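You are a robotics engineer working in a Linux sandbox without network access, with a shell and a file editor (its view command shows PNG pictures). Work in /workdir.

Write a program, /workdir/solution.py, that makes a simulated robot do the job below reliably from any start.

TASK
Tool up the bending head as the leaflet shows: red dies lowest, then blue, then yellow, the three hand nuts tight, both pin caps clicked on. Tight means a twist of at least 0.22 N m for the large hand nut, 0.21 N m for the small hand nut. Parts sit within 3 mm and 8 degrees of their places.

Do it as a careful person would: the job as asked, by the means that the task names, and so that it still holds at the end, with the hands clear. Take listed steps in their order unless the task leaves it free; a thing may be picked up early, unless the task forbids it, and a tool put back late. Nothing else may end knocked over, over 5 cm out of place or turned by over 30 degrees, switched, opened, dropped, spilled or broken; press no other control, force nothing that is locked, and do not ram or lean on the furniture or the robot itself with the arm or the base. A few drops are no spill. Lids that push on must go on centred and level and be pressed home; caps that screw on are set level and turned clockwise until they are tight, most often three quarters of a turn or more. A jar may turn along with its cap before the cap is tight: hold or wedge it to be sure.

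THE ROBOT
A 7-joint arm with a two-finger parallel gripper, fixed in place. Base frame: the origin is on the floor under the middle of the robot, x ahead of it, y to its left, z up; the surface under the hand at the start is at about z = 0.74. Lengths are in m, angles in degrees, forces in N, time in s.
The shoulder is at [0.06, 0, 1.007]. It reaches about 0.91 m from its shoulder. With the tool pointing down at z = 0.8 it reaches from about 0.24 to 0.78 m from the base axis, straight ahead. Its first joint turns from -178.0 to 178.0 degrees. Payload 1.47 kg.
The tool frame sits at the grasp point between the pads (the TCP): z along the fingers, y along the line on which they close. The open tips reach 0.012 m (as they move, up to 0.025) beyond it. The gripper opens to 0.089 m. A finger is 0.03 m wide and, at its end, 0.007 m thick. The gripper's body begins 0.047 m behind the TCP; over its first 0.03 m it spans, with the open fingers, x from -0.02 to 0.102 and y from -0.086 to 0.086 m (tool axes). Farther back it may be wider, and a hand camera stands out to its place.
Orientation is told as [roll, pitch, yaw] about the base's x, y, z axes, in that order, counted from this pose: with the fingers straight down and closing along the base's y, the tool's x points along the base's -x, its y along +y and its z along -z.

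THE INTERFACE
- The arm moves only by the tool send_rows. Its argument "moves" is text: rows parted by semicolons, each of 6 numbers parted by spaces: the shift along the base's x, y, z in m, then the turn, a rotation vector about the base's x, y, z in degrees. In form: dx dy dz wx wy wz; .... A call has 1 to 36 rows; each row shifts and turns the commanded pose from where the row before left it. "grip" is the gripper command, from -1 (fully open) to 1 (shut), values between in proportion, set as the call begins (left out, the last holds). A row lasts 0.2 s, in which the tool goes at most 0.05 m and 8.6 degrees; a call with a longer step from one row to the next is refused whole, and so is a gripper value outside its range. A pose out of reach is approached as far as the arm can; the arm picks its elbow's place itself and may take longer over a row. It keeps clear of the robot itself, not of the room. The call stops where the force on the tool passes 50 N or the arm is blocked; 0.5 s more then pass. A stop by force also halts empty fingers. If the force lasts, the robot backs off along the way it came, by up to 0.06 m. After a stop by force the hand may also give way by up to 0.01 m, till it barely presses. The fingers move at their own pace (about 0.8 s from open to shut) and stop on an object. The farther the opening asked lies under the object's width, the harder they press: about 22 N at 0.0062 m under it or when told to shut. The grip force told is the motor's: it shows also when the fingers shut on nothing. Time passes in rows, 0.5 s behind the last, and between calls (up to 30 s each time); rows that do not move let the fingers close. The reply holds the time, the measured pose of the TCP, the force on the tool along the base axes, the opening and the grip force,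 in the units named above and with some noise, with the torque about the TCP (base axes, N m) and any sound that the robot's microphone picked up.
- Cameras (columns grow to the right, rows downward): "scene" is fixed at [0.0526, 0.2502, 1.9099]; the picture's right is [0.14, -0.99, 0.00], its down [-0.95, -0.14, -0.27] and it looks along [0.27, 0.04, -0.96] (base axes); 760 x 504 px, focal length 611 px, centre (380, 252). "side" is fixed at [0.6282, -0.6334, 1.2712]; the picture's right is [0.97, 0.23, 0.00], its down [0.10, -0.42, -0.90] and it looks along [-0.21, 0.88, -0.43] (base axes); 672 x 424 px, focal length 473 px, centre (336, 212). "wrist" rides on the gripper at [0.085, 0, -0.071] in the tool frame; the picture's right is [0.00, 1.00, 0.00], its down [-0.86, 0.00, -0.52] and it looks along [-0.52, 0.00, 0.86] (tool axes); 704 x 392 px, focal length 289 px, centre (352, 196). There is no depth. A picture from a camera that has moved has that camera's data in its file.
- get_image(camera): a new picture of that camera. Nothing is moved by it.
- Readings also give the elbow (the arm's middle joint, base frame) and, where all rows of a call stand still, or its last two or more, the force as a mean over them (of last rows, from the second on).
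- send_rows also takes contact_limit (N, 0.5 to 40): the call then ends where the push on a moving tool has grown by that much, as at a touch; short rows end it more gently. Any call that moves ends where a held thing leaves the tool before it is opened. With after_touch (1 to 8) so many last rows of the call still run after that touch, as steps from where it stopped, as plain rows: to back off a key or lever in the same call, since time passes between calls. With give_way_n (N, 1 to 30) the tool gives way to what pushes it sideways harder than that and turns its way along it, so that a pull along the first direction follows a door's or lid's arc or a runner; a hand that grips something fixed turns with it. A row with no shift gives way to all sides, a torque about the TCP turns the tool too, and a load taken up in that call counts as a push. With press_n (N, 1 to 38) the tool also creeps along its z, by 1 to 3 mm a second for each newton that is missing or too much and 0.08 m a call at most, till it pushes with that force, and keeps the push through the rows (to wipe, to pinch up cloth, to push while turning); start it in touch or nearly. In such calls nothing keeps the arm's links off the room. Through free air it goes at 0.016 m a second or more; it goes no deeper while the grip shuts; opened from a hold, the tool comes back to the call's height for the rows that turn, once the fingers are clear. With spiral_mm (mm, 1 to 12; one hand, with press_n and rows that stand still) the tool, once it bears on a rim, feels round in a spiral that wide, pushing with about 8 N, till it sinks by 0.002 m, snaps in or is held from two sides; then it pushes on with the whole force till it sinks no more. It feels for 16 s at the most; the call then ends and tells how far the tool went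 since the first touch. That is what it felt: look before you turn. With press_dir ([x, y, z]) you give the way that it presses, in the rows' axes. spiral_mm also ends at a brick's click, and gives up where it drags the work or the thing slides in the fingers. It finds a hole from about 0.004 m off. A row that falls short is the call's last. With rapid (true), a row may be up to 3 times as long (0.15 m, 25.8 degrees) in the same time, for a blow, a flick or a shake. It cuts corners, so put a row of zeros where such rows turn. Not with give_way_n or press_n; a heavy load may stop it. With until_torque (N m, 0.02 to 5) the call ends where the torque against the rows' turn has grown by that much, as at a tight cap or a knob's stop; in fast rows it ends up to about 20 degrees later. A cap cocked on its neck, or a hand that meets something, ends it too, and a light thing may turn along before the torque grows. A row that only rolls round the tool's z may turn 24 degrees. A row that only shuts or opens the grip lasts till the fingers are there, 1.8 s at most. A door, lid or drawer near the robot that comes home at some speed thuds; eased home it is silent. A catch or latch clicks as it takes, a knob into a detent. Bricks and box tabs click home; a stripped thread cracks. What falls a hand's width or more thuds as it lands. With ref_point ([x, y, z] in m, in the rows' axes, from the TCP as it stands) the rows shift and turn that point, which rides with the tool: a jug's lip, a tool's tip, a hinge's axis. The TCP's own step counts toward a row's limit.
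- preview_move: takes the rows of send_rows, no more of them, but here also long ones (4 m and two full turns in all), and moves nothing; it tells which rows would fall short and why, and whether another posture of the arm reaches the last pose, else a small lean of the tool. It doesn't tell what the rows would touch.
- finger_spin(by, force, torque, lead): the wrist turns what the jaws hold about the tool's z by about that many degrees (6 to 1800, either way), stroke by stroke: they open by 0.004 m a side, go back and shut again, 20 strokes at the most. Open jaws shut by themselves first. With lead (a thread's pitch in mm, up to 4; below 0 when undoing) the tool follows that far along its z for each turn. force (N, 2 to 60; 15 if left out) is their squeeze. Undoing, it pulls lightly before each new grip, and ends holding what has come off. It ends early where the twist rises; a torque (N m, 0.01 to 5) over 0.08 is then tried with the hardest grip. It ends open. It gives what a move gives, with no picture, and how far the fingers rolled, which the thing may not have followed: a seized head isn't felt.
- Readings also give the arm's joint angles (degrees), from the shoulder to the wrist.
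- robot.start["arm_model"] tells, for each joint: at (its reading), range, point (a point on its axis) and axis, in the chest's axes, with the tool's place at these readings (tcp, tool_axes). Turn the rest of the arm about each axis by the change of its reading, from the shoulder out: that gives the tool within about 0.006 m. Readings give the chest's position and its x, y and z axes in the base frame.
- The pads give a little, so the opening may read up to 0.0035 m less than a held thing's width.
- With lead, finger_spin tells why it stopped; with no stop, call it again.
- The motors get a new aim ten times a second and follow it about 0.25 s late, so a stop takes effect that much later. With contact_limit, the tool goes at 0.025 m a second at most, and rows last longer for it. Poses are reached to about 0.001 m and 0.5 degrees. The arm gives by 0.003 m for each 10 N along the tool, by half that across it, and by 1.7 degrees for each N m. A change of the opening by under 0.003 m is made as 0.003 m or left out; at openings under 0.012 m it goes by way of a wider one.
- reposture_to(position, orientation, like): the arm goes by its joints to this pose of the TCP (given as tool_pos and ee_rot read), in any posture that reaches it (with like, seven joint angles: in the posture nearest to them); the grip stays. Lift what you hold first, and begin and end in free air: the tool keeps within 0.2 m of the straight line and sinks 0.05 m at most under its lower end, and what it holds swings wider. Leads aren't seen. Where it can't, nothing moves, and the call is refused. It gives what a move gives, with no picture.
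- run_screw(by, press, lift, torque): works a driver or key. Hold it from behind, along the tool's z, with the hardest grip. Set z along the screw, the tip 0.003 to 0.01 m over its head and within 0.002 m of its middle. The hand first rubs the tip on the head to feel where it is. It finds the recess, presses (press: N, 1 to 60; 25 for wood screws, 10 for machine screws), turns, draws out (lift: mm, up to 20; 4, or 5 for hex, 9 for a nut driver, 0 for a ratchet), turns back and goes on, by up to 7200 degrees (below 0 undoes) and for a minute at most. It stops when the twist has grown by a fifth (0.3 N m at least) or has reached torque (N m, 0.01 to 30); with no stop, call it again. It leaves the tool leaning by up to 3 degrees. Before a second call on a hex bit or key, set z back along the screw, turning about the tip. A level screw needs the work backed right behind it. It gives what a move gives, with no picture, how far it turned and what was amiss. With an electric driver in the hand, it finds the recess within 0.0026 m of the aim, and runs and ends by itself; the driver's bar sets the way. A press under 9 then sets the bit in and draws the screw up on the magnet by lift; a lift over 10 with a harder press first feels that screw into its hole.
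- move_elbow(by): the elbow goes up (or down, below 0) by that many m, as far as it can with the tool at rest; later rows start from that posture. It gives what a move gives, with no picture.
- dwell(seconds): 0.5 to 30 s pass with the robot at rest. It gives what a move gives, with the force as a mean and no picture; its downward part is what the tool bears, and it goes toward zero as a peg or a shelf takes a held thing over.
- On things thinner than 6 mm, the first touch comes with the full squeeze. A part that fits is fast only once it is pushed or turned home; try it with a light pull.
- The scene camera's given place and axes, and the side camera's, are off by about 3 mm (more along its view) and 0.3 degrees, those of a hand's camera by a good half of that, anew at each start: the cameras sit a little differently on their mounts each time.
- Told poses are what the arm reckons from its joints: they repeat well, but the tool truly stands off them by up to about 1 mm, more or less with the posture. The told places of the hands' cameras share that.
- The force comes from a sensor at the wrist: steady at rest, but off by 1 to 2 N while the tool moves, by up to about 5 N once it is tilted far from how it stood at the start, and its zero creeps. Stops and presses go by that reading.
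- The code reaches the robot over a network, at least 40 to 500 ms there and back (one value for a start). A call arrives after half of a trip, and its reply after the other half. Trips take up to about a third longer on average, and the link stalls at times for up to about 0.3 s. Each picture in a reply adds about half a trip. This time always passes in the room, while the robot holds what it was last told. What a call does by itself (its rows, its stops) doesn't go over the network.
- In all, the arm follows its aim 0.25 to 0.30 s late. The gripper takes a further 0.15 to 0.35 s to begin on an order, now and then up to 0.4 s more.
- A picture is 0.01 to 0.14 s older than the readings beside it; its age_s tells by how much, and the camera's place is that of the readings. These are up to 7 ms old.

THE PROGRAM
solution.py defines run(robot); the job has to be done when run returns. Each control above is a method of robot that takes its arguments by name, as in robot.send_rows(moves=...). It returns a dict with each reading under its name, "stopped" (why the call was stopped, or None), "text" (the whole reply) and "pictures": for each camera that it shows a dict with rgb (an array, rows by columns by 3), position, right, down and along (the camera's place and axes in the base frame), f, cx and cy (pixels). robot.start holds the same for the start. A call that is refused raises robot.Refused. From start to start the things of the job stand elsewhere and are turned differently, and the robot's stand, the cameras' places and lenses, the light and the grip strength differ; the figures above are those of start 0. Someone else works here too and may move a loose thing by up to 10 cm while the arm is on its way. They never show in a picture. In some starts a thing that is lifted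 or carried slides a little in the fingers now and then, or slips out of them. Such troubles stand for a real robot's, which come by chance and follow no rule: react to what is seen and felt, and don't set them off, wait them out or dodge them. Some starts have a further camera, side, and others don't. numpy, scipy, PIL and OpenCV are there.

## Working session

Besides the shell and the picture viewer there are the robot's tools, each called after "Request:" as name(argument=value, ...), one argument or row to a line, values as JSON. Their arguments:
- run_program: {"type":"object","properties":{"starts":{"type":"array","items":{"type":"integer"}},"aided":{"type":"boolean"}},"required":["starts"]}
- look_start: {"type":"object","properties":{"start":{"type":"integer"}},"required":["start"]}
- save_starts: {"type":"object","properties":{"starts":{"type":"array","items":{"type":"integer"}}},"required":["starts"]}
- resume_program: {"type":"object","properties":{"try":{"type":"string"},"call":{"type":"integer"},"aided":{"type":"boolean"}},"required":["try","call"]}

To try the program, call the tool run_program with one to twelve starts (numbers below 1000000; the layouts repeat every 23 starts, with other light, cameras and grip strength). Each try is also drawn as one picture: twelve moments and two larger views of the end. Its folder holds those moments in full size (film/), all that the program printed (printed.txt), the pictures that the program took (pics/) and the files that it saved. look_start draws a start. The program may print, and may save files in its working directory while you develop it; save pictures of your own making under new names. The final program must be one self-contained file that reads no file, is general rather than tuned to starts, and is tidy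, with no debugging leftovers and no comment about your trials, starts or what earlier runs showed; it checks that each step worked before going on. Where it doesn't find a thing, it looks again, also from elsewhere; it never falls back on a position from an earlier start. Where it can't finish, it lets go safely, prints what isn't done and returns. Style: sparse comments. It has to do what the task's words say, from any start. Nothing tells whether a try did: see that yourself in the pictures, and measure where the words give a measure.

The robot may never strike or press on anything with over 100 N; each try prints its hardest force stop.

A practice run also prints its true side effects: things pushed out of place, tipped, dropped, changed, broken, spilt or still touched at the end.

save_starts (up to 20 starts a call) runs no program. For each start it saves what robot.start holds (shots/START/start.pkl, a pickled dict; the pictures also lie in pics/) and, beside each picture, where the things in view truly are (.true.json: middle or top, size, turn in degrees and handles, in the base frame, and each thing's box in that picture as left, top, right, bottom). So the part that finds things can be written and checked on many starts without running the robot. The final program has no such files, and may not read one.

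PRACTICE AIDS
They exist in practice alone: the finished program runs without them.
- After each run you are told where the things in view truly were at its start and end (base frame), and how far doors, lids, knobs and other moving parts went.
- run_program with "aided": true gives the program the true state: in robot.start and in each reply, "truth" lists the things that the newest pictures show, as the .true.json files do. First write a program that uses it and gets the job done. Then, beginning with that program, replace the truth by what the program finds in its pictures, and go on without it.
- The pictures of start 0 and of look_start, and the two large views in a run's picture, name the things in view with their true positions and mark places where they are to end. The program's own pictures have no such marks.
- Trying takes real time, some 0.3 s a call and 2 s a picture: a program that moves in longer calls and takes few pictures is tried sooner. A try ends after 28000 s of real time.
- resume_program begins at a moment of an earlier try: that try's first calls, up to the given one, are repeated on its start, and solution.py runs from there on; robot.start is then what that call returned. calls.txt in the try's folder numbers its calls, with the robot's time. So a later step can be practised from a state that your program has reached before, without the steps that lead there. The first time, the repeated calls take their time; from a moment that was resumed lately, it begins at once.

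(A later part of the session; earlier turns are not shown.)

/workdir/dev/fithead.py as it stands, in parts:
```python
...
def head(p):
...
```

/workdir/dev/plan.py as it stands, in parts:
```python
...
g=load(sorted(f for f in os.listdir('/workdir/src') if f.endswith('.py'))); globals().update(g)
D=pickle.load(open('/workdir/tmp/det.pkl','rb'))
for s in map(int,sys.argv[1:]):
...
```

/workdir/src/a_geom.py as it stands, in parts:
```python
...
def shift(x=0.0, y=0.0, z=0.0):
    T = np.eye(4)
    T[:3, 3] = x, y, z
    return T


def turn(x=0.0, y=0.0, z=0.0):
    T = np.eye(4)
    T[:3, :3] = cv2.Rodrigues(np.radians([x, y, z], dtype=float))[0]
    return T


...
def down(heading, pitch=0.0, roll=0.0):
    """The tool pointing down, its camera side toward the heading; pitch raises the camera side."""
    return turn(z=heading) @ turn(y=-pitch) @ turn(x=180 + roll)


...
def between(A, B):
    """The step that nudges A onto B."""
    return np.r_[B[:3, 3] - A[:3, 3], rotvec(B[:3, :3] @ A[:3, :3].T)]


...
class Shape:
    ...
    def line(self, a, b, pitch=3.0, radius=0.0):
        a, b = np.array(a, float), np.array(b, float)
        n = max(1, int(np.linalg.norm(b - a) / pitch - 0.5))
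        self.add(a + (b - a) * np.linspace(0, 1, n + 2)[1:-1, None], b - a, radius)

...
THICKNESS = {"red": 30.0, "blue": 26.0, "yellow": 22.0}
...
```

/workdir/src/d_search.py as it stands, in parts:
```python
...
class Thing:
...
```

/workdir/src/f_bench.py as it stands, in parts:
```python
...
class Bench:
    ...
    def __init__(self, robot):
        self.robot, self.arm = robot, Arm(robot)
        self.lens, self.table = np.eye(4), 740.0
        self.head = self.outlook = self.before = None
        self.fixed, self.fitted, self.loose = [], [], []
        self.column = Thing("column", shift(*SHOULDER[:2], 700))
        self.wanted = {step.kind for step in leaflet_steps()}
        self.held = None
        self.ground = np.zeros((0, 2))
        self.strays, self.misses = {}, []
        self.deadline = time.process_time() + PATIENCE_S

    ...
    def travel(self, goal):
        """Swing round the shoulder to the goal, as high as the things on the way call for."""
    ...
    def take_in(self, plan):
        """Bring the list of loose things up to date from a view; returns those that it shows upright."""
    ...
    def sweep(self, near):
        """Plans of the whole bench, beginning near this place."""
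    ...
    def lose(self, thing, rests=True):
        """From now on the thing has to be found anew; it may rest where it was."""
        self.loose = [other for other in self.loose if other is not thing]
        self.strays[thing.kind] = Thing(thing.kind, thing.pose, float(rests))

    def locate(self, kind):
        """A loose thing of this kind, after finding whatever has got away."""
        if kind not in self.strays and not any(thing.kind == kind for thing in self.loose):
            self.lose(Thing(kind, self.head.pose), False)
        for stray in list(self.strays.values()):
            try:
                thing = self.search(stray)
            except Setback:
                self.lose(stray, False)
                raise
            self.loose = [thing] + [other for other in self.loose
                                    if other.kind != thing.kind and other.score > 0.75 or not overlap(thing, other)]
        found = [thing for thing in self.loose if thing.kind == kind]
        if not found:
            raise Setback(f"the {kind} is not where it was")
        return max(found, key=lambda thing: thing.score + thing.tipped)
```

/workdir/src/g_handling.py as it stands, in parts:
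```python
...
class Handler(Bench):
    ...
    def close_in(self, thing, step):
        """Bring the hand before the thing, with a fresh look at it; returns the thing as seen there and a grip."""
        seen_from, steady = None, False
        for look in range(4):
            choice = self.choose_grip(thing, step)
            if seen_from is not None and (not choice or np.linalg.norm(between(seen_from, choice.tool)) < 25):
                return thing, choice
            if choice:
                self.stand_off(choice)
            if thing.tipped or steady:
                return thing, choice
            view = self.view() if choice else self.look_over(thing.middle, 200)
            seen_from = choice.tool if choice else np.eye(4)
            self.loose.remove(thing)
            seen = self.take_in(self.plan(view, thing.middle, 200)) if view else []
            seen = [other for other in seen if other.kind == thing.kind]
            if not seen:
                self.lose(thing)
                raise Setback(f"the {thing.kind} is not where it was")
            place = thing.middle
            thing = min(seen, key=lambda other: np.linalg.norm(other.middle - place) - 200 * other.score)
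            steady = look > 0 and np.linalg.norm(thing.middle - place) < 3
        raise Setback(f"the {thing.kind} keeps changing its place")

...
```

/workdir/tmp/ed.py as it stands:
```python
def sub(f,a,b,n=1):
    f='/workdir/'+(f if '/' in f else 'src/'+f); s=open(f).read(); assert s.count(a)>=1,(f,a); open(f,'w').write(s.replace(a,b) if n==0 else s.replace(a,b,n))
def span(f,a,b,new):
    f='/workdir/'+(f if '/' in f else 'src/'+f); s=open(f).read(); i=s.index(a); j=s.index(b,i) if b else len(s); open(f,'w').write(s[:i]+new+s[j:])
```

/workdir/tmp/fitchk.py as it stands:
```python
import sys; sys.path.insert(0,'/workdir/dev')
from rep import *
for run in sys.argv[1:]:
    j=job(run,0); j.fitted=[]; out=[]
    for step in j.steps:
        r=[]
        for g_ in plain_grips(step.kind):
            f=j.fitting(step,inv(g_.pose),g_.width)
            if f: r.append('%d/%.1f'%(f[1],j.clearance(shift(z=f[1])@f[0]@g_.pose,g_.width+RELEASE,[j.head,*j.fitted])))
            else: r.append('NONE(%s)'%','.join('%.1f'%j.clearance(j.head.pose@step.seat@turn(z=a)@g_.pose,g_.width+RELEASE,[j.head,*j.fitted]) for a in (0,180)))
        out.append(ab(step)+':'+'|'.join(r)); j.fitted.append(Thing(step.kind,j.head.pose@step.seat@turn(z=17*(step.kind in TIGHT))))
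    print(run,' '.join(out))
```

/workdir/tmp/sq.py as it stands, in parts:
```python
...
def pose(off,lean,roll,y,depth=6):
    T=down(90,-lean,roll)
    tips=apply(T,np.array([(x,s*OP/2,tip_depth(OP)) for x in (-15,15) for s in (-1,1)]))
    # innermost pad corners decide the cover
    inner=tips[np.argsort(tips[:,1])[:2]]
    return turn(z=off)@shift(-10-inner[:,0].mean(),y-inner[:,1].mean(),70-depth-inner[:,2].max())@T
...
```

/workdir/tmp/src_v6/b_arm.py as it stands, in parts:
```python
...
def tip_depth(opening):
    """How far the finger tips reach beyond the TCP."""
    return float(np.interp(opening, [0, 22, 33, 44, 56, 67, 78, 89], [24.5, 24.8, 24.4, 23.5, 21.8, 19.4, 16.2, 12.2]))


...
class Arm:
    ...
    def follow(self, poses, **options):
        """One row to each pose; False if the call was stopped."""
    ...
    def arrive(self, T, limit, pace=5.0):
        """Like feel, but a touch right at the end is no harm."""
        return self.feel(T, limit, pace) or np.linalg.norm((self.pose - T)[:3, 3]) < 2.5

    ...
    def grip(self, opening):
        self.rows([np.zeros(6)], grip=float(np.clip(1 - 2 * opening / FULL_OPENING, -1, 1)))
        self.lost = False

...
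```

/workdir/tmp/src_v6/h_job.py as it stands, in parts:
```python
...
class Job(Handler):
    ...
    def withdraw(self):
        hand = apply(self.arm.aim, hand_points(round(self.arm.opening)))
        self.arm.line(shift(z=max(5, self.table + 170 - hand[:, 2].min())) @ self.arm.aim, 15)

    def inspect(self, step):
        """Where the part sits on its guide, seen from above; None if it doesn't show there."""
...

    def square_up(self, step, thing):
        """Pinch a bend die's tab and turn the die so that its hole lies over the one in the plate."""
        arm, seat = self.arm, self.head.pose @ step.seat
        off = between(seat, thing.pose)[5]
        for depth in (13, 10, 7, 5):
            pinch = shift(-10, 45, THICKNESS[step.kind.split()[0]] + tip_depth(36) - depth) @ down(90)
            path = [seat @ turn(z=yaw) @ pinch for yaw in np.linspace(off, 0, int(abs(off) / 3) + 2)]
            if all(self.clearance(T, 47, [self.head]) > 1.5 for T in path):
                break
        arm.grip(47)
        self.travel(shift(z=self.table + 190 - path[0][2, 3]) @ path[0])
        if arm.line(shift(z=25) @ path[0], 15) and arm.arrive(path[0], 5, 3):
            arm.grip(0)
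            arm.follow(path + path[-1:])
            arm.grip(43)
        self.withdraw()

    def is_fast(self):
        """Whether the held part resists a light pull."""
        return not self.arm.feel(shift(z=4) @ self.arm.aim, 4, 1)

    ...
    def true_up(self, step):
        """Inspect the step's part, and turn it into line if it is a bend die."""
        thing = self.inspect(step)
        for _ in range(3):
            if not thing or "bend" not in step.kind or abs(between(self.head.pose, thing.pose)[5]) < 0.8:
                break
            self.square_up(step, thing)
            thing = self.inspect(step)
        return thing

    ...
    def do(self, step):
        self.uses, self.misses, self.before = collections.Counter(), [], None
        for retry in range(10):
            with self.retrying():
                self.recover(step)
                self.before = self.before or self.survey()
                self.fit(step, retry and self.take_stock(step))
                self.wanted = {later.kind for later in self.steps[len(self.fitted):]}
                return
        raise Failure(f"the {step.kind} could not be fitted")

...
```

```bash
cd /workdir; cat > tmp/e1.py <<'E'
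import sys; sys.path.insert(0,'/workdir/tmp')
from ed import *
span('src/h_job.py','    def square_up(','    def is_fast(','''    def square_up(self, step, thing, sway):
        """Straddle a bend die's tab and turn the die so that its hole lies over the one in the plate.

        The hand leans by sway for each degree that the die is off, which keeps its knuckles off the holder.
        """
        arm, seat, path = self.arm, self.head.pose @ step.seat, []
        off, top = between(seat, thing.pose)[5], THICKNESS[step.kind.split()[0]]
        for yaw in np.linspace(off, 0, int(abs(off) / 3) + 2):
            tips = shift(-10, 48, top - 6.5 - 22 * abs(np.sin(np.radians(sway * yaw))))
            path.append(seat @ turn(z=yaw) @ tips @ down(90, 0, sway * yaw) @ shift(z=-tip_depth(44)))
        arm.grip(44)
        self.travel(shift(z=self.table + 190 - path[0][2, 3]) @ path[0])
        if arm.line(shift(z=25) @ path[0], 15) and arm.arrive(path[0], 5, 3):
            arm.follow(path + path[-1:])
            arm.grip(0)
            arm.grip(43)
        self.withdraw()

''')
sub('src/h_job.py','''        for _ in range(3):
            if not thing or "bend" not in step.kind or abs(between(self.head.pose, thing.pose)[5]) < 0.8:
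                break
            self.square_up(step, thing)
''','''        for sway in (0.65, 0.95, 0.4):
            if not thing or "bend" not in step.kind or abs(between(self.head.pose, thing.pose)[5]) < 0.8:
                break
            self.square_up(step, thing, sway)
''')
E
cat tmp/ed.py; python3 tmp/e1.py; cat > tmp/drag.py <<'E'
def upset(j,step,target):
    arm,seat,path=j.arm,j.head.pose@step.seat,[]; sway=.65
    for yaw in np.linspace(0,target,int(abs(target)/3)+2):
        tips=shift(-10,48,30-6.5-22*abs(np.sin(np.radians(sway*yaw))))
        path.append(seat@turn(z=yaw)@tips@down(90,0,sway*yaw)@shift(z=-tip_depth(44)))
    arm.grip(44); j.travel(shift(z=j.table+190-path[0][2,3])@path[0]); arm.line(shift(z=25)@path[0],15); arm.arrive(path[0],5,3)
    arm.follow(path+path[-1:]); f=arm.force; j.withdraw(); return f
def extra(j):
    step=j.steps[0]; t=j.fitted.pop(); seat=j.head.pose@step.seat
    for target in (8,12,16,20,25,30,-10,-18,-28,-38):
        f=upset(j,step,target); t=j.inspect(step); out=[between(seat,t.pose)[5]]; n=PX.n
        for sway in (0.65,0.95,0.4):
            j.square_up(step,t,sway); t=j.inspect(step); out.append(between(seat,t.pose)[5])
            if abs(out[-1])<.8: break
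        bprint(target,f,np.array(out),'calls',n,PX.n)
        if abs(out[-1])>3: break
E
./mk.sh 1 /workdir/runs/028_start43/state_1.pkl tmp/drag.py
```

```text
def sub(f,a,b,n=1):
    f='/workdir/'+(f if '/' in f else 'src/'+f); s=open(f).read(); assert s.count(a)>=1,(f,a); open(f,'w').write(s.replace(a,b) if n==0 else s.replace(a,b,n))
def span(f,a,b,new):
    f='/workdir/'+(f if '/' in f else 'src/'+f); s=open(f).read(); i=s.index(a); j=s.index(b,i) if b else len(s); open(f,'w').write(s[:i]+new+s[j:])
```

Request:
resume_program(
  try="028_start43",
  call=81,
)

```text
start 43: the program ran to its end; ended at 528 s after 204 calls; force stops 0; side effects: none; picture: runs/031_start43/film.png
truly, at the start (base frame, m): large bend die middle [0.604, 0.221, 0.755], turned 8.0 degrees; medium bend die middle [0.499, 0.28, 0.753], turned 124.0 degrees; small bend die middle [0.719, 0.252, 0.751], turned 37.0 degrees; large clamp die middle [0.381, 0.317, 0.755], turned -160.0 degrees; medium clamp die middle [0.741, 0.383, 0.753], turned 131.0 degrees; small clamp die middle [0.571, 0.514, 0.751], turned 21.0 degrees; large wiper die middle [0.733, 0.005, 0.755], turned 37.0 degrees; medium wiper die middle [0.74, -0.212, 0.753], turned -118.0 degrees; small wiper die middle [0.424, -0.088, 0.751], turned 104.0 degrees; large pressure die middle [0.578, -0.153, 0.755], turned 70.0 degrees; medium pressure die middle [0.48, -0.197, 0.753], turned -136.0 degrees; small pressure die middle [0.615, -0.309, 0.751], turned -99.0 degrees; drive pin middle [0.679, 0.462, 0.799], turned 2.0 degrees; tie bar middle [0.494, -0.434, 0.748], turned 79.0 degrees; small hand nut middle [0.493, -0.328, 0.754], turned 35.0 degrees; large hand nut middle [0.452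, 0.034, 0.754], turned 103.0 degrees
truly, at the end (base frame, m): large bend die middle [0.608, 0.05, 0.795], turned -90.0 degrees; medium bend die middle [0.499, 0.28, 0.753], turned 124.0 degrees; small bend die middle [0.719, 0.252, 0.751], turned 37.0 degrees; large clamp die middle [0.381, 0.317, 0.755], turned -160.0 degrees; medium clamp die middle [0.741, 0.383, 0.753], turned 131.0 degrees; small clamp die middle [0.571, 0.514, 0.751], turned 21.0 degrees; large wiper die middle [0.733, 0.005, 0.755], turned 37.0 degrees; medium wiper die middle [0.74, -0.212, 0.753], turned -118.0 degrees; small wiper die middle [0.424, -0.088, 0.751], turned 104.0 degrees; large pressure die middle [0.578, -0.153, 0.755], turned 70.0 degrees; medium pressure die middle [0.48, -0.197, 0.753], turned -136.0 degrees; small pressure die middle [0.615, -0.309, 0.751], turned -99.0 degrees; drive pin middle [0.679, 0.462, 0.799], turned 2.0 degrees; tie bar middle [0.494, -0.434, 0.748], turned 79.0 degrees; small hand nut middle [0.493, -0.328, 0.754], turned 35.0 degrees; large hand nut middle [0.452, 0.034, 0.754], turned 103.0 degrees
8 [ 0.5 -0.9  0.4] [4.73 0.78] calls 89 99
12 [ 0.  -0.4  0.5] [9.09 0.44] calls 107 117
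16 [ 0.3 -1.   0.6] [13.37  0.56] calls 125 135
20 [-0.1 -0.4  0.3] [16.95  1.15  0.76] calls 143 163
25 [ 0.4 -0.9  0.9] [22.35  0.61] calls 171 181
30 [0.  0.  0.5] [27.47  0.36] calls 189 199
-10 [0.5 1.2 0.8] [-4.87  0.04] calls 207 217
-18 [0.3 0.6 0.3] [-12.15   0.28] calls 225 235
-28 [0.2 0.7 0.5] [-23.3   0.1] calls 243 253
-38 [1.2 2.9 6. ] [-35.07 -34.59 -34.56  -0.08] calls 261 285
fitted 0
calls 285 real 153 s cpu 7
```

```bash
cd /workdir; awk '$1>81 && /touch/' runs/031_start43/log.txt | cut -c1-130 | head; cat > tmp/e1.py <<'E'
import sys; sys.path.insert(0,'/workdir/tmp')
from ed import *
sub('g_handling.py','''        seen_from, steady = None, False
''','''        seen_from, steady, examined = None, False, thing in self.recovered
''')
sub('g_handling.py','''            if not seen:
                self.lose(thing)
''','''            if not seen and examined:
                self.loose.append(thing)
                return thing, choice
            if not seen:
                self.lose(thing)
''')
sub('f_bench.py','''        self.strays, self.misses = {}, []
''','''        self.strays, self.recovered, self.misses = {}, [], []
''')
sub('f_bench.py','''                self.lose(stray, False)
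                raise
''','''                self.lose(stray, False)
                raise
            self.recovered.append(thing)
''')
sub('h_job.py','''self.uses, self.misses, self.before = collections.Counter(), [], None''','''self.uses, self.recovered, self.misses, self.before = collections.Counter(), [], [], None''')
E
python3 tmp/e1.py; sed -n '/def close_in/,/def grasp/p' src/g_handling.py
```

```text
265 490.9 line 9 {'contact_limit': 5.0} [11.7 50.7 81.2] F [-0.5, -0.3, 0.4] M [0.07, -0.09, 0.02] w 42.9 0.0 q [ 20  47 -15  74  
272 504.2 line 9 {'contact_limit': 5.0} [ 8.2 52.8 77.6] F [-1.0, -0.9, 1.9] M [0.11, -0.1, 0.03] w 42.9 0.2 q [ 21  57 -15  58 -1
    def close_in(self, thing, step):
        """Bring the hand before the thing, with a fresh look at it; returns the thing as seen there and a grip."""
        seen_from, steady, examined = None, False, thing in self.recovered
        for look in range(4):
            choice = self.choose_grip(thing, step)
            if seen_from is not None and (not choice or np.linalg.norm(between(seen_from, choice.tool)) < 25):
                return thing, choice
            if choice:
                self.stand_off(choice)
            if thing.tipped or steady:
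                return thing, choice
            view = self.view() if choice else self.look_over(thing.middle, 200)
            seen_from = choice.tool if choice else np.eye(4)
            self.loose.remove(thing)
            seen = self.take_in(self.plan(view, thing.middle, 200)) if view else []
            seen = [other for other in seen if other.kind == thing.kind]
            if not seen and examined:
                self.loose.append(thing)
                return thing, choice
            if not seen:
                self.lose(thing)
                raise Setback(f"the {thing.kind} is not where it was")
            place = thing.middle
            thing = min(seen, key=lambda other: np.linalg.norm(other.middle - place) - 200 * other.score)
            steady = look > 0 and np.linalg.norm(thing.middle - place) < 3
        raise Setback(f"the {thing.kind} keeps changing its place")

    def grasp(self, thing, choice):
```

```bash
cd /workdir; cat > tmp/e1.py <<'E'
import sys; sys.path.insert(0,'/workdir/tmp')
from ed import *
sub('f_bench.py','''        if kind not in self.strays and not any(thing.kind == kind for thing in self.loose):
            self.lose(Thing(kind, self.head.pose), False)
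''','''        def unknown():
            return kind not in self.strays and not any(thing.kind == kind for thing in self.loose)

        plans = self.sweep(self.arm.aim[:3, 3])
        while unknown() and (plan := next(plans, None)):
            self.take_in(plan)
        if unknown():
            self.lose(Thing(kind, self.head.pose), False)
''')
E
python3 tmp/e1.py; python3 tmp/fitchk.py 025_start24 | tail -22 | cut -c1-100; cat lg.sh; ./mk.sh 99 ''
```

```text
025_start24 rbd:30/2.8|30/2.8 bbd:4/2.8|4/2.8 ybd:0/7.4|0/7.4 dp:0/3.9|0/3.9 rcd:16/2.1|0/3.0 bcd:0/
#!/bin/bash
# lg.sh RUN [from-pattern] [to-pattern]
f=$(ls -d /workdir/runs/$1*|head -1)/log.txt
sed -n "/${2:-.}/,/${3:-ZZZZ}/p" $f | grep -v "# look \|get_image" | sed 's/q \[[^]]*\]//' | cut -c1-${W:-300}
```

Request:
run_program(
  starts=[41,46,47,48,49,50,51,52,53,54,55,56],
)

```text
start 41: the program ran to its end; ended at 1966 s after 623 calls; force stops 0; side effects: none; picture: runs/032_start41/film.png
truly, at the start (base frame, m): large bend die middle [0.31, 0.332, 0.755], turned -151.0 degrees; medium bend die middle [0.21, 0.518, 0.753], turned -24.0 degrees; small bend die middle [0.146, 0.656, 0.751], turned 39.0 degrees; large clamp die middle [-0.007, 0.652, 0.755], turned -126.0 degrees; medium clamp die middle [0.123, 0.767, 0.753], turned -30.0 degrees; small clamp die middle [0.265, 0.683, 0.751], turned 65.0 degrees; large wiper die middle [0.517, 0.093, 0.755], turned -13.0 degrees; medium wiper die middle [0.495, 0.509, 0.753], turned 99.0 degrees; small wiper die middle [0.437, 0.191, 0.751], turned 155.0 degrees; large pressure die middle [0.689, 0.205, 0.755], turned -30.0 degrees; medium pressure die middle [0.585, 0.14, 0.753], turned -24.0 degrees; small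 pressure die middle [0.768, 0.333, 0.751], turned 14.0 degrees; drive pin middle [0.08, 0.582, 0.799], turned 29.0 degrees; tie bar middle [0.396, 0.264, 0.748], turned -143.0 degrees; small hand nut middle [0.635, 0.418, 0.754], turned 61.0 degrees; large hand nut middle [0.097, 0.456, 0.754], turned 153.0 degrees
truly, at the end (base frame, m): large bend die middle [0.395, 0.465, 0.795], turned -45.0 degrees; medium bend die middle [0.395, 0.465, 0.823], turned -45.0 degrees; small bend die middle [0.395, 0.465, 0.847], turned -45.0 degrees; large clamp die middle [0.363, 0.517, 0.795], turned -45.0 degrees; medium clamp die middle [0.364, 0.518, 0.823], turned -45.0 degrees; small clamp die middle [0.363, 0.518, 0.847], turned -45.0 degrees; large wiper die middle [0.415, 0.416, 0.795], turned -45.0 degrees; medium wiper die middle [0.416, 0.416, 0.823], turned -45.0 degrees; small wiper die middle [0.416, 0.416, 0.847], turned -45.0 degrees; large pressure die middle [0.368, 0.382, 0.795], turned -45.0 degrees; medium pressure die middle [0.368, 0.382, 0.823], turned -45.0 degrees; small pressure die middle [0.368, 0.382, 0.847], turned -45.0 degrees; drive pin middle [0.41, 0.485, 0.826], turned -15.0 degrees; tie bar middle [0.435, 0.453, 0.866], turned -8.0 degrees; small hand nut middle [0.429, 0.409, 0.871], turned 30.0 degrees; large hand nut middle [0.481, 0.445, 0.888], turned 107.0 degrees
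Setback: the yellow bend die slipped out of the hand.
Setback: the pin cap is not where it was.
Setback: the small hand nut is not tight.
The small hand nut is tight at 0.36 N m.
The large hand nut is tight at 0.41 N m.
The large hand nut is tight at 0.47 N m.
fitted 19
calls 623 real 1321 s cpu 107

start 46: the program ran to its end; ended at 1685 s after 557 calls; force stops 0; side effects: none; picture: runs/032_start46/film.png
truly, at the start (base frame, m): large bend die middle [0.464, 0.505, 0.755], turned -35.0 degrees; medium bend die middle [0.014, 0.585, 0.753], turned 1.0 degrees; small bend die middle [0.346, 0.527, 0.751], turned -122.0 degrees; large clamp die middle [0.282, 0.664, 0.755], turned 48.0 degrees; medium clamp die middle [0.26, 0.432, 0.753], turned -52.0 degrees; small clamp die middle [0.12, 0.369, 0.751], turned -108.0 degrees; large wiper die middle [0.602, -0.074, 0.755], turned -85.0 degrees; medium wiper die middle [0.514, 0.232, 0.753], turned 47.0 degrees; small wiper die middle [0.487, -0.014, 0.751], turned -15.0 degrees; large pressure die middle [0.608, 0.095, 0.755], turned 20.0 degrees; medium pressure die middle [0.73, 0.168, 0.753], turned -155.0 degrees; small pressure die middle [0.736, 0.007, 0.751], turned -55.0 degrees; drive pin middle [0.165, 0.68, 0.799], turned 61.0 degrees; tie bar middle [0.651, 0.277, 0.748], turned -4.0 degrees; small hand nut middle [0.249, 0.338, 0.754], turned -64.0 degrees; large hand nut middle [0.189, 0.283, 0.754], turned -129.0 degrees
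truly, at the end (base frame, m): large bend die middle [0.43, 0.359, 0.795], turned -45.0 degrees; medium bend die middle [0.43, 0.359, 0.823], turned -45.0 degrees; small bend die middle [0.43, 0.359, 0.847], turned -45.0 degrees; large clamp die middle [0.399, 0.412, 0.795], turned -45.0 degrees; medium clamp die middle [0.4, 0.412, 0.823], turned -45.0 degrees; small clamp die middle [0.399, 0.412, 0.847], turned -45.0 degrees; large wiper die middle [0.451, 0.31, 0.795], turned -46.0 degrees; medium wiper die middle [0.451, 0.31, 0.823], turned -45.0 degrees; small wiper die middle [0.451, 0.31, 0.847], turned -45.0 degrees; large pressure die middle [0.403, 0.276, 0.795], turned -45.0 degrees; medium pressure die middle [0.403, 0.276, 0.823], turned -45.0 degrees; small pressure die middle [0.403, 0.276, 0.847], turned -45.0 degrees; drive pin middle [0.446, 0.379, 0.826], turned 46.0 degrees; tie bar middle [0.47, 0.346, 0.866], turned -9.0 degrees; small hand nut middle [0.465, 0.303, 0.871], turned -145.0 degrees; large hand nut middle [0.516, 0.339, 0.888], turned -8.0 degrees
The small hand nut is tight at 0.37 N m.
Setback: the large hand nut slipped out of the hand.
The large hand nut is tight at 0.45 N m.
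The large hand nut is tight at 0.46 N m.
fitted 19
calls 557 real 1187 s cpu 122

start 47: the program ran to its end; ended at 1524 s after 570 calls; force stops 0; side effects: none; picture: runs/032_start47/film.png
truly, at the start (base frame, m): large bend die middle [0.299, 0.633, 0.755], turned -130.0 degrees; medium bend die middle [0.209, 0.393, 0.753], turned -15.0 degrees; small bend die middle [0.437, 0.624, 0.751], turned -69.0 degrees; large clamp die middle [0.03, 0.686, 0.755], turned 167.0 degrees; medium clamp die middle [0.123, 0.699, 0.753], turned -144.0 degrees; small clamp die middle [0.205, 0.803, 0.751], turned 47.0 degrees; large wiper die middle [0.523, 0.219, 0.755], turned 176.0 degrees; medium wiper die middle [0.318, 0.301, 0.753], turned -140.0 degrees; small wiper die middle [0.522, 0.05, 0.751], turned -61.0 degrees; large pressure die middle [0.571, 0.14, 0.755], turned -139.0 degrees; medium pressure die middle [0.601, 0.372, 0.753], turned 69.0 degrees; small pressure die middle [0.656, 0.029, 0.751], turned 132.0 degrees; drive pin middle [0.211, 0.677, 0.799], turned 54.0 degrees; tie bar middle [0.726, 0.172, 0.748], turned 175.0 degrees; small hand nut middle [0.387, 0.21, 0.754], turned -156.0 degrees; large hand nut middle [0.225, 0.519, 0.754], turned -33.0 degrees
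truly, at the end (base frame, m): large bend die middle [0.43, 0.43, 0.795], turned -44.0 degrees; medium bend die middle [0.43, 0.43, 0.823], turned -45.0 degrees; small bend die middle [0.43, 0.43, 0.847], turned -45.0 degrees; large clamp die middle [0.399, 0.483, 0.795], turned -45.0 degrees; medium clamp die middle [0.399, 0.483, 0.823], turned -45.0 degrees; small clamp die middle [0.399, 0.483, 0.847], turned -45.0 degrees; large wiper die middle [0.451, 0.38, 0.795], turned -45.0 degrees; medium wiper die middle [0.451, 0.381, 0.823], turned -45.0 degrees; small wiper die middle [0.451, 0.381, 0.847], turned -45.0 degrees; large pressure die middle [0.404, 0.346, 0.795], turned -45.0 degrees; medium pressure die middle [0.403, 0.347, 0.823], turned -45.0 degrees; small pressure die middle [0.404, 0.347, 0.847], turned -45.0 degrees; drive pin middle [0.446, 0.45, 0.826], turned 39.0 degrees; tie bar middle [0.47, 0.418, 0.866], turned 171.0 degrees; small hand nut middle [0.465, 0.374, 0.871], turned 154.0 degrees; large hand nut middle [0.424, 0.424, 0.887], turned -14.0 degrees
Setback: the blue bend die slipped out of the hand.
Setback: the red clamp die is not on its seat.
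The small hand nut is tight at 0.43 N m.
Setback: the large hand nut slipped out of the hand.
The large hand nut is tight at 0.58 N m.
The large hand nut is tight at 0.47 N m.
fitted 19
calls 570 real 1055 s cpu 94

start 48: the program ran to its end; ended at 1648 s after 549 calls; force stops 0; side effects: none; picture: runs/032_start48/film.png
truly, at the start (base frame, m): large bend die middle [0.414, 0.304, 0.755], turned 80.0 degrees; medium bend die middle [0.061, 0.713, 0.753], turned 160.0 degrees; small bend die middle [0.374, 0.676, 0.751], turned 85.0 degrees; large clamp die middle [0.143, 0.437, 0.755], turned 6.0 degrees; medium clamp die middle [0.28, 0.618, 0.753], turned 52.0 degrees; small clamp die middle [0.088, 0.545, 0.751], turned 116.0 degrees; large wiper die middle [0.566, 0.144, 0.755], turned -8.0 degrees; medium wiper die middle [0.688, -0.03, 0.753], turned 53.0 degrees; small wiper die middle [0.679, 0.061, 0.751], turned -122.0 degrees; large pressure die middle [0.842, 0.248, 0.755], turned 44.0 degrees; medium pressure die middle [0.683, 0.435, 0.753], turned 133.0 degrees; small pressure die middle [0.624, 0.218, 0.751], turned -58.0 degrees; drive pin middle [0.218, 0.663, 0.799], turned 38.0 degrees; tie bar middle [0.718, 0.313, 0.748], turned -52.0 degrees; small hand nut middle [0.365, 0.53, 0.754], turned -1.0 degrees; large hand nut middle [0.169, 0.563, 0.754], turned 135.0 degrees
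truly, at the end (base frame, m): large bend die middle [0.501, 0.43, 0.795], turned -46.0 degrees; medium bend die middle [0.501, 0.43, 0.823], turned -45.0 degrees; small bend die middle [0.501, 0.43, 0.847], turned -46.0 degrees; large clamp die middle [0.47, 0.482, 0.795], turned -45.0 degrees; medium clamp die middle [0.469, 0.482, 0.823], turned -45.0 degrees; small clamp die middle [0.47, 0.482, 0.847], turned -45.0 degrees; large wiper die middle [0.522, 0.381, 0.795], turned -46.0 degrees; medium wiper die middle [0.522, 0.381, 0.823], turned -45.0 degrees; small wiper die middle [0.522, 0.381, 0.847], turned -45.0 degrees; large pressure die middle [0.473, 0.347, 0.795], turned -44.0 degrees; medium pressure die middle [0.474, 0.346, 0.823], turned -45.0 degrees; small pressure die middle [0.474, 0.347, 0.847], turned -45.0 degrees; drive pin middle [0.516, 0.45, 0.826], turned 24.0 degrees; tie bar middle [0.541, 0.418, 0.866], turned -9.0 degrees; small hand nut middle [0.535, 0.374, 0.871], turned -144.0 degrees; large hand nut middle [0.495, 0.424, 0.888], turned 51.0 degrees
Setback: the red bend die was not gripped.
The small hand nut is tight at 0.36 N m.
The large hand nut is tight at 0.43 N m.
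The large hand nut is tight at 0.34 N m.
fitted 19
calls 549 real 1115 s cpu 105

start 49: the program ran to its end; ended at 1436 s after 470 calls; force stops 0; side effects: none; picture: runs/032_start49/film.png
truly, at the start (base frame, m): large bend die middle [0.554, 0.219, 0.755], turned -91.0 degrees; medium bend die middle [0.417, 0.496, 0.753], turned -60.0 degrees; small bend die middle [0.534, 0.305, 0.751], turned 72.0 degrees; large clamp die middle [0.71, 0.197, 0.755], turned 162.0 degrees; medium clamp die middle [0.71, 0.313, 0.753], turned -89.0 degrees; small clamp die middle [0.358, 0.293, 0.751], turned -12.0 degrees; large wiper die middle [0.6, -0.188, 0.755], turned 89.0 degrees; medium wiper die middle [0.397, -0.16, 0.753], turned 85.0 degrees; small wiper die middle [0.679, -0.063, 0.751], turned -141.0 degrees; large pressure die middle [0.4, -0.247, 0.755], turned -2.0 degrees; medium pressure die middle [0.789, -0.183, 0.753], turned 158.0 degrees; small pressure die middle [0.41, -0.344, 0.751], turned -87.0 degrees; drive pin middle [0.508, 0.411, 0.799], turned 6.0 degrees; tie bar middle [0.549, -0.307, 0.748], turned -173.0 degrees; small hand nut middle [0.465, -0.123, 0.754], turned 151.0 degrees; large hand nut middle [0.429, 0.209, 0.754], turned -50.0 degrees
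truly, at the end (base frame, m): large bend die middle [0.558, 0.05, 0.795], turned -90.0 degrees; medium bend die middle [0.558, 0.05, 0.823], turned -89.0 degrees; small bend die middle [0.558, 0.05, 0.847], turned -90.0 degrees; large clamp die middle [0.573, 0.109, 0.795], turned -90.0 degrees; medium clamp die middle [0.573, 0.109, 0.823], turned -90.0 degrees; small clamp die middle [0.573, 0.109, 0.847], turned -90.0 degrees; large wiper die middle [0.538, 0.0, 0.795], turned -89.0 degrees; medium wiper die middle [0.538, 0.0, 0.823], turned -90.0 degrees; small wiper die middle [0.538, 0.001, 0.847], turned -90.0 degrees; large pressure die middle [0.48, 0.01, 0.795], turned -90.0 degrees; medium pressure die middle [0.48, 0.01, 0.823], turned -90.0 degrees; small pressure die middle [0.48, 0.01, 0.847], turned -90.0 degrees; drive pin middle [0.583, 0.053, 0.826], turned -24.0 degrees; tie bar middle [0.578, 0.013, 0.866], turned 126.0 degrees; small hand nut middle [0.543, -0.014, 0.871], turned 109.0 degrees; large hand nut middle [0.55, 0.05, 0.888], turned -55.0 degrees
Setback: the yellow clamp die was not gripped.
The small hand nut is tight at 0.36 N m.
The large hand nut is tight at 0.40 N m.
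The large hand nut is tight at 0.42 N m.
fitted 19
calls 470 real 961 s cpu 82

start 50: the program ran to its end; ended at 1468 s after 507 calls; force stops 0; side effects: none; picture: runs/032_start50/film.png
truly, at the start (base frame, m): large bend die middle [0.725, -0.079, 0.755], turned -119.0 degrees; medium bend die middle [0.523, 0.095, 0.753], turned 12.0 degrees; small bend die middle [0.672, 0.075, 0.751], turned -60.0 degrees; large clamp die middle [0.47, 0.219, 0.755], turned -42.0 degrees; medium clamp die middle [0.76, 0.077, 0.753], turned 71.0 degrees; small clamp die middle [0.476, -0.036, 0.751], turned -95.0 degrees; large wiper die middle [0.688, -0.378, 0.755], turned 48.0 degrees; medium wiper die middle [0.549, -0.405, 0.753], turned -38.0 degrees; small wiper die middle [0.453, -0.441, 0.751], turned 100.0 degrees; large pressure die middle [0.457, -0.594, 0.755], turned 93.0 degrees; medium pressure die middle [0.615, -0.555, 0.753], turned 152.0 degrees; small pressure die middle [0.529, -0.571, 0.751], turned -98.0 degrees; drive pin middle [0.646, 0.185, 0.799], turned 28.0 degrees; tie bar middle [0.766, -0.506, 0.748], turned 145.0 degrees; small hand nut middle [0.445, -0.217, 0.754], turned 146.0 degrees; large hand nut middle [0.456, -0.152, 0.754], turned -80.0 degrees
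truly, at the end (base frame, m): large bend die middle [0.608, -0.2, 0.795], turned -90.0 degrees; medium bend die middle [0.608, -0.2, 0.823], turned -90.0 degrees; small bend die middle [0.608, -0.2, 0.847], turned -90.0 degrees; large clamp die middle [0.624, -0.141, 0.795], turned -90.0 degrees; medium clamp die middle [0.622, -0.141, 0.823], turned -90.0 degrees; small clamp die middle [0.623, -0.14, 0.847], turned -90.0 degrees; large wiper die middle [0.588, -0.249, 0.795], turned -89.0 degrees; medium wiper die middle [0.588, -0.25, 0.823], turned -90.0 degrees; small wiper die middle [0.588, -0.249, 0.847], turned -90.0 degrees; large pressure die middle [0.53, -0.24, 0.795], turned -90.0 degrees; medium pressure die middle [0.53, -0.24, 0.823], turned -90.0 degrees; small pressure die middle [0.53, -0.24, 0.847], turned -90.0 degrees; drive pin middle [0.633, -0.197, 0.826], turned -2.0 degrees; tie bar middle [0.628, -0.237, 0.866], turned 126.0 degrees; small hand nut middle [0.593, -0.264, 0.871], turned -138.0 degrees; large hand nut middle [0.6, -0.2, 0.887], turned -58.0 degrees
The small hand nut is tight at 0.45 N m.
The large hand nut is tight at 0.45 N m.
The large hand nut is tight at 0.58 N m.
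fitted 19
calls 507 real 1036 s cpu 89

start 51: the program ran to its end; ended at 1897 s after 674 calls; force stops 0; side effects: none; picture: runs/032_start51/film.png
truly, at the start (base frame, m): large bend die middle [0.485, 0.072, 0.755], turned 42.0 degrees; medium bend die middle [0.382, 0.075, 0.753], turned 170.0 degrees; small bend die middle [0.665, 0.006, 0.751], turned -60.0 degrees; large clamp die middle [0.495, 0.174, 0.755], turned 147.0 degrees; medium clamp die middle [0.694, 0.191, 0.753], turned -109.0 degrees; small clamp die middle [0.372, -0.051, 0.751], turned -106.0 degrees; large wiper die middle [0.381, -0.432, 0.755], turned -143.0 degrees; medium wiper die middle [0.341, -0.324, 0.753], turned -74.0 degrees; small wiper die middle [0.587, -0.399, 0.751], turned -105.0 degrees; large pressure die middle [0.439, -0.648, 0.755], turned 63.0 degrees; medium pressure die middle [0.644, -0.545, 0.753], turned 76.0 degrees; small pressure die middle [0.548, -0.554, 0.751], turned -104.0 degrees; drive pin middle [0.509, 0.274, 0.799], turned -18.0 degrees; tie bar middle [0.699, -0.331, 0.748], turned -120.0 degrees; small hand nut middle [0.654, -0.227, 0.754], turned 91.0 degrees; large hand nut middle [0.431, -0.266, 0.754], turned -16.0 degrees
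truly, at the end (base frame, m): large bend die middle [0.558, -0.15, 0.795], turned -90.0 degrees; medium bend die middle [0.558, -0.15, 0.823], turned -90.0 degrees; small bend die middle [0.558, -0.15, 0.847], turned -91.0 degrees; large clamp die middle [0.573, -0.091, 0.795], turned -90.0 degrees; medium clamp die middle [0.573, -0.091, 0.823], turned -90.0 degrees; small clamp die middle [0.572, -0.091, 0.847], turned -90.0 degrees; large wiper die middle [0.539, -0.199, 0.795], turned -92.0 degrees; medium wiper die middle [0.538, -0.2, 0.823], turned -90.0 degrees; small wiper die middle [0.538, -0.2, 0.847], turned -90.0 degrees; large pressure die middle [0.48, -0.19, 0.795], turned -90.0 degrees; medium pressure die middle [0.48, -0.19, 0.823], turned -90.0 degrees; small pressure die middle [0.48, -0.19, 0.847], turned -90.0 degrees; drive pin middle [0.584, -0.148, 0.826], turned -76.0 degrees; tie bar middle [0.578, -0.187, 0.866], turned -54.0 degrees; small hand nut middle [0.543, -0.214, 0.871], turned 51.0 degrees; large hand nut middle [0.605, -0.225, 0.888], turned 6.0 degrees
Setback: the red clamp die was not gripped.
Setback: the red clamp die has shifted in the hand.
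Setback: the pin cap is not where it was.
The small hand nut is tight at 0.36 N m.
The large hand nut is tight at 0.40 N m.
Setback: the large hand nut is not where it was.
The large hand nut is tight at 0.54 N m.
fitted 19
calls 674 real 1319 s cpu 133

start 52: the program ran to its end; ended at 1410 s after 474 calls; force stops 0; side effects: none; picture: runs/032_start52/film.png
truly, at the start (base frame, m): large bend die middle [0.352, 0.7, 0.755], turned 6.0 degrees; medium bend die middle [0.24, 0.471, 0.753], turned 37.0 degrees; small bend die middle [0.341, 0.564, 0.751], turned 147.0 degrees; large clamp die middle [0.45, 0.525, 0.755], turned 84.0 degrees; medium clamp die middle [0.268, 0.642, 0.753], turned -100.0 degrees; small clamp die middle [0.145, 0.656, 0.751], turned 5.0 degrees; large wiper die middle [0.602, -0.108, 0.755], turned -44.0 degrees; medium wiper die middle [0.368, 0.185, 0.753], turned -67.0 degrees; small wiper die middle [0.729, 0.14, 0.751], turned 39.0 degrees; large pressure die middle [0.517, 0.03, 0.755], turned -35.0 degrees; medium pressure die middle [0.556, 0.197, 0.753], turned -45.0 degrees; small pressure die middle [0.43, 0.104, 0.751], turned -44.0 degrees; drive pin middle [0.117, 0.49, 0.799], turned 18.0 degrees; tie bar middle [0.718, 0.278, 0.748], turned -152.0 degrees; small hand nut middle [0.597, 0.369, 0.754], turned -141.0 degrees; large hand nut middle [0.165, 0.379, 0.754], turned -160.0 degrees
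truly, at the end (base frame, m): large bend die middle [0.43, 0.359, 0.795], turned -46.0 degrees; medium bend die middle [0.43, 0.359, 0.823], turned -44.0 degrees; small bend die middle [0.43, 0.359, 0.847], turned -45.0 degrees; large clamp die middle [0.398, 0.411, 0.795], turned -45.0 degrees; medium clamp die middle [0.398, 0.412, 0.823], turned -45.0 degrees; small clamp die middle [0.399, 0.411, 0.847], turned -45.0 degrees; large wiper die middle [0.451, 0.31, 0.795], turned -44.0 degrees; medium wiper die middle [0.451, 0.31, 0.823], turned -45.0 degrees; small wiper die middle [0.451, 0.31, 0.847], turned -45.0 degrees; large pressure die middle [0.404, 0.276, 0.795], turned -46.0 degrees; medium pressure die middle [0.403, 0.276, 0.823], turned -45.0 degrees; small pressure die middle [0.403, 0.276, 0.847], turned -45.0 degrees; drive pin middle [0.445, 0.379, 0.826], turned -28.0 degrees; tie bar middle [0.471, 0.346, 0.866], turned -9.0 degrees; small hand nut middle [0.465, 0.303, 0.871], turned 156.0 degrees; large hand nut middle [0.516, 0.339, 0.888], turned 113.0 degrees
Setback: the blue clamp die was not gripped.
The small hand nut is tight at 0.36 N m.
The large hand nut is tight at 0.47 N m.
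The large hand nut is tight at 0.36 N m.
fitted 19
calls 474 real 1019 s cpu 83

start 53: the program ran to its end; ended at 1377 s after 443 calls; force stops 0; side effects: none; picture: runs/032_start53/film.png
truly, at the start (base frame, m): large bend die middle [0.497, 0.198, 0.755], turned -99.0 degrees; medium bend die middle [0.397, 0.155, 0.753], turned 17.0 degrees; small bend die middle [0.687, 0.262, 0.751], turned -151.0 degrees; large clamp die middle [0.753, 0.129, 0.755], turned 4.0 degrees; medium clamp die middle [0.55, 0.294, 0.753], turned -165.0 degrees; small clamp die middle [0.464, 0.31, 0.751], turned -152.0 degrees; large wiper die middle [0.432, -0.268, 0.755], turned 58.0 degrees; medium wiper die middle [0.756, -0.134, 0.753], turned 93.0 degrees; small wiper die middle [0.419, -0.422, 0.751], turned -60.0 degrees; large pressure die middle [0.408, 0.005, 0.755], turned 86.0 degrees; medium pressure die middle [0.687, -0.192, 0.753], turned -93.0 degrees; small pressure die middle [0.864, -0.291, 0.751], turned 15.0 degrees; drive pin middle [0.517, 0.431, 0.799], turned 34.0 degrees; tie bar middle [0.702, -0.279, 0.748], turned 5.0 degrees; small hand nut middle [0.36, 0.249, 0.754], turned 25.0 degrees; large hand nut middle [0.477, 0.081, 0.754], turned 58.0 degrees
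truly, at the end (base frame, m): large bend die middle [0.608, 0.0, 0.795], turned -91.0 degrees; medium bend die middle [0.608, 0.0, 0.823], turned -89.0 degrees; small bend die middle [0.608, 0.0, 0.847], turned -90.0 degrees; large clamp die middle [0.623, 0.059, 0.795], turned -90.0 degrees; medium clamp die middle [0.623, 0.058, 0.823], turned -90.0 degrees; small clamp die middle [0.623, 0.059, 0.847], turned -90.0 degrees; large wiper die middle [0.588, -0.05, 0.795], turned -90.0 degrees; medium wiper die middle [0.588, -0.05, 0.823], turned -90.0 degrees; small wiper die middle [0.588, -0.049, 0.847], turned -90.0 degrees; large pressure die middle [0.53, -0.04, 0.795], turned -90.0 degrees; medium pressure die middle [0.53, -0.04, 0.823], turned -90.0 degrees; small pressure die middle [0.53, -0.04, 0.847], turned -90.0 degrees; drive pin middle [0.633, 0.003, 0.826], turned 4.0 degrees; tie bar middle [0.628, -0.038, 0.866], turned 126.0 degrees; small hand nut middle [0.593, -0.064, 0.871], turned -69.0 degrees; large hand nut middle [0.655, -0.075, 0.888], turned 7.0 degrees
The small hand nut is tight at 0.35 N m.
The large hand nut is tight at 0.57 N m.
The large hand nut is tight at 0.41 N m.
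fitted 19
calls 443 real 955 s cpu 78

start 54: the program ran to its end; ended at 1564 s after 554 calls; force stops 0; side effects: none; picture: runs/032_start54/film.png
truly, at the start (base frame, m): large bend die middle [0.516, 0.441, 0.755], turned 156.0 degrees; medium bend die middle [0.124, 0.449, 0.753], turned 45.0 degrees; small bend die middle [0.362, 0.685, 0.751], turned 173.0 degrees; large clamp die middle [0.264, 0.585, 0.755], turned 92.0 degrees; medium clamp die middle [0.207, 0.693, 0.753], turned -28.0 degrees; small clamp die middle [0.069, 0.538, 0.751], turned -16.0 degrees; large wiper die middle [0.576, 0.288, 0.755], turned -149.0 degrees; medium wiper die middle [0.531, 0.195, 0.753], turned 63.0 degrees; small wiper die middle [0.239, 0.293, 0.751], turned 168.0 degrees; large pressure die middle [0.641, -0.031, 0.755], turned 128.0 degrees; medium pressure die middle [0.834, 0.101, 0.753], turned -115.0 degrees; small pressure die middle [0.52, 0.046, 0.751], turned 53.0 degrees; drive pin middle [0.138, 0.606, 0.799], turned 40.0 degrees; tie bar middle [0.755, 0.217, 0.748], turned 50.0 degrees; small hand nut middle [0.292, 0.238, 0.754], turned -81.0 degrees; large hand nut middle [0.325, 0.503, 0.754], turned -57.0 degrees
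truly, at the end (base frame, m): large bend die middle [0.43, 0.359, 0.795], turned -45.0 degrees; medium bend die middle [0.43, 0.359, 0.823], turned -46.0 degrees; small bend die middle [0.43, 0.359, 0.847], turned -45.0 degrees; large clamp die middle [0.399, 0.412, 0.795], turned -45.0 degrees; medium clamp die middle [0.398, 0.412, 0.823], turned -45.0 degrees; small clamp die middle [0.4, 0.411, 0.847], turned -46.0 degrees; large wiper die middle [0.451, 0.31, 0.795], turned -45.0 degrees; medium wiper die middle [0.451, 0.31, 0.823], turned -45.0 degrees; small wiper die middle [0.451, 0.31, 0.847], turned -45.0 degrees; large pressure die middle [0.403, 0.276, 0.795], turned -45.0 degrees; medium pressure die middle [0.404, 0.276, 0.823], turned -45.0 degrees; small pressure die middle [0.404, 0.276, 0.847], turned -45.0 degrees; drive pin middle [0.446, 0.379, 0.826], turned -5.0 degrees; tie bar middle [0.471, 0.347, 0.866], turned 171.0 degrees; small hand nut middle [0.465, 0.303, 0.871], turned 151.0 degrees; large hand nut middle [0.424, 0.353, 0.887], turned -74.0 degrees
Setback: the yellow wiper die was not gripped.
Setback: the yellow wiper die was not gripped.
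The small hand nut is tight at 0.42 N m.
The large hand nut is tight at 0.43 N m.
The large hand nut is tight at 0.51 N m.
fitted 19
calls 554 real 1096 s cpu 111

start 55: the program ran to its end; ended at 1758 s after 551 calls; force stops 0; side effects: none; picture: runs/032_start55/film.png
truly, at the start (base frame, m): large bend die middle [0.113, 0.634, 0.755], turned -113.0 degrees; medium bend die middle [0.105, 0.49, 0.753], turned -64.0 degrees; small bend die middle [0.274, 0.666, 0.751], turned -42.0 degrees; large clamp die middle [-0.003, 0.75, 0.755], turned -138.0 degrees; medium clamp die middle [0.182, 0.455, 0.753], turned -43.0 degrees; small clamp die middle [0.495, 0.345, 0.751], turned -62.0 degrees; large wiper die middle [0.411, 0.259, 0.755], turned 16.0 degrees; medium wiper die middle [0.588, 0.248, 0.753], turned 60.0 degrees; small wiper die middle [0.377, 0.175, 0.751], turned -39.0 degrees; large pressure die middle [0.52, 0.145, 0.755], turned -26.0 degrees; medium pressure die middle [0.603, 0.062, 0.753], turned 132.0 degrees; small pressure die middle [0.753, 0.148, 0.751], turned -138.0 degrees; drive pin middle [0.16, 0.777, 0.799], turned 58.0 degrees; tie bar middle [0.681, 0.387, 0.748], turned 113.0 degrees; small hand nut middle [0.454, 0.603, 0.754], turned -96.0 degrees; large hand nut middle [0.357, 0.315, 0.754], turned 33.0 degrees
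truly, at the end (base frame, m): large bend die middle [0.395, 0.465, 0.795], turned -45.0 degrees; medium bend die middle [0.395, 0.465, 0.823], turned -45.0 degrees; small bend die middle [0.395, 0.465, 0.847], turned -45.0 degrees; large clamp die middle [0.364, 0.518, 0.795], turned -45.0 degrees; medium clamp die middle [0.364, 0.518, 0.823], turned -45.0 degrees; small clamp die middle [0.363, 0.518, 0.847], turned -45.0 degrees; large wiper die middle [0.416, 0.416, 0.795], turned -45.0 degrees; medium wiper die middle [0.416, 0.417, 0.823], turned -45.0 degrees; small wiper die middle [0.415, 0.416, 0.847], turned -45.0 degrees; large pressure die middle [0.368, 0.382, 0.795], turned -45.0 degrees; medium pressure die middle [0.368, 0.382, 0.823], turned -45.0 degrees; small pressure die middle [0.367, 0.382, 0.847], turned -45.0 degrees; drive pin middle [0.41, 0.485, 0.826], turned 24.0 degrees; tie bar middle [0.436, 0.453, 0.866], turned -9.0 degrees; small hand nut middle [0.429, 0.409, 0.871], turned -151.0 degrees; large hand nut middle [0.481, 0.445, 0.888], turned -15.0 degrees
Setback: the blue bend die slipped out of the hand.
The small hand nut is tight at 0.34 N m.
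The large hand nut is tight at 0.42 N m.
The large hand nut is tight at 0.45 N m.
fitted 19
calls 551 real 1227 s cpu 147

start 56: the program ran to its end; ended at 1787 s after 653 calls; force stops 0; side effects: none; picture: runs/032_start56/film.png
truly, at the start (base frame, m): large bend die middle [0.499, 0.533, 0.755], turned -136.0 degrees; medium bend die middle [0.102, 0.57, 0.753], turned -124.0 degrees; small bend die middle [0.271, 0.716, 0.751], turned 176.0 degrees; large clamp die middle [0.37, 0.672, 0.755], turned 119.0 degrees; medium clamp die middle [0.293, 0.542, 0.753], turned 67.0 degrees; small clamp die middle [0.173, 0.436, 0.751], turned 64.0 degrees; large wiper die middle [0.676, 0.148, 0.755], turned 69.0 degrees; medium wiper die middle [0.62, 0.47, 0.753], turned -155.0 degrees; small wiper die middle [0.518, 0.069, 0.751], turned 154.0 degrees; large pressure die middle [0.686, -0.026, 0.755], turned 72.0 degrees; medium pressure die middle [0.646, 0.261, 0.753], turned 78.0 degrees; small pressure die middle [0.811, 0.127, 0.751], turned -128.0 degrees; drive pin middle [0.172, 0.664, 0.799], turned 66.0 degrees; tie bar middle [0.81, 0.273, 0.748], turned 48.0 degrees; small hand nut middle [0.413, 0.166, 0.754], turned 15.0 degrees; large hand nut middle [0.403, 0.48, 0.754], turned 45.0 degrees
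truly, at the end (base frame, m): large bend die middle [0.501, 0.359, 0.795], turned -45.0 degrees; medium bend die middle [0.501, 0.359, 0.823], turned -45.0 degrees; small bend die middle [0.501, 0.359, 0.847], turned -45.0 degrees; large clamp die middle [0.47, 0.412, 0.795], turned -45.0 degrees; medium clamp die middle [0.469, 0.412, 0.823], turned -45.0 degrees; small clamp die middle [0.47, 0.411, 0.847], turned -45.0 degrees; large wiper die middle [0.521, 0.31, 0.795], turned -45.0 degrees; medium wiper die middle [0.522, 0.31, 0.823], turned -45.0 degrees; small wiper die middle [0.522, 0.31, 0.847], turned -45.0 degrees; large pressure die middle [0.474, 0.276, 0.795], turned -45.0 degrees; medium pressure die middle [0.474, 0.276, 0.823], turned -45.0 degrees; small pressure die middle [0.474, 0.276, 0.847], turned -45.0 degrees; drive pin middle [0.516, 0.379, 0.826], turned 40.0 degrees; tie bar middle [0.541, 0.347, 0.866], turned 171.0 degrees; small hand nut middle [0.535, 0.303, 0.871], turned -27.0 degrees; large hand nut middle [0.587, 0.339, 0.888], turned -5.0 degrees
Setback: the yellow bend die was not gripped.
Setback: the drive pin is not where it was.
Setback: the blue clamp die slipped out of the hand.
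The small hand nut is tight at 0.43 N m.
The large hand nut is tight at 0.47 N m.
The large hand nut is tight at 0.42 N m.
fitted 19
calls 653 real 1245 s cpu 121
```

```bash
cd /workdir; for s in 41 47 48 49 51 52 54 56; do echo "== $s"; awk '/^[0-9]/{n=$1} /SETBACK/{print n,$0}' runs/032_start$s/log.txt | cut -c1-100; done; echo; for s in 41 46 47 48 49 50 51 52 53 54 55 56; do echo -n "$s: "; grep "seat red bend" runs/032_start$s/log.txt | awk '{gsub(/[][]/," "); printf "%s ", $(NF-1)}'; echo; done
```

```text
== 41
120    # SETBACK the yellow bend die slipped out of the hand
430    # SETBACK the pin cap is not where it was
525    # SETBACK the small hand nut is not tight
== 47
94    # SETBACK the blue bend die slipped out of the hand
196    # SETBACK the red clamp die is not on its seat
497    # SETBACK the large hand nut slipped out of the hand
== 48
45    # SETBACK the red bend die was not gripped
== 49
158    # SETBACK the yellow clamp die was not gripped
== 51
152    # SETBACK the red clamp die was not gripped
182    # SETBACK the red clamp die has shifted in the hand
448    # SETBACK the pin cap is not where it was
611    # SETBACK the large hand nut is not where it was
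== 52
164    # SETBACK the blue clamp die was not gripped
== 54
273    # SETBACK the yellow wiper die was not gripped
289    # SETBACK the yellow wiper die was not gripped
== 56
145    # SETBACK the yellow bend die was not gripped
184    # SETBACK the drive pin is not where it was
264    # SETBACK the blue clamp die slipped out of the hand

41: 7.64 0.91 0.48 
46: 5.19 0.34 
47: -4.27 2.31 1.9 1.31 
48: die -0.44 
49: -0.1 
50: 0.53 
51: -2.56 -0.1 
52: -2.84 -0.47 
53: -0.97 -0.62 
54: -0.37 
55: 3.66 0.94 0.27 
56: 3.19 1.02 0.14 
```

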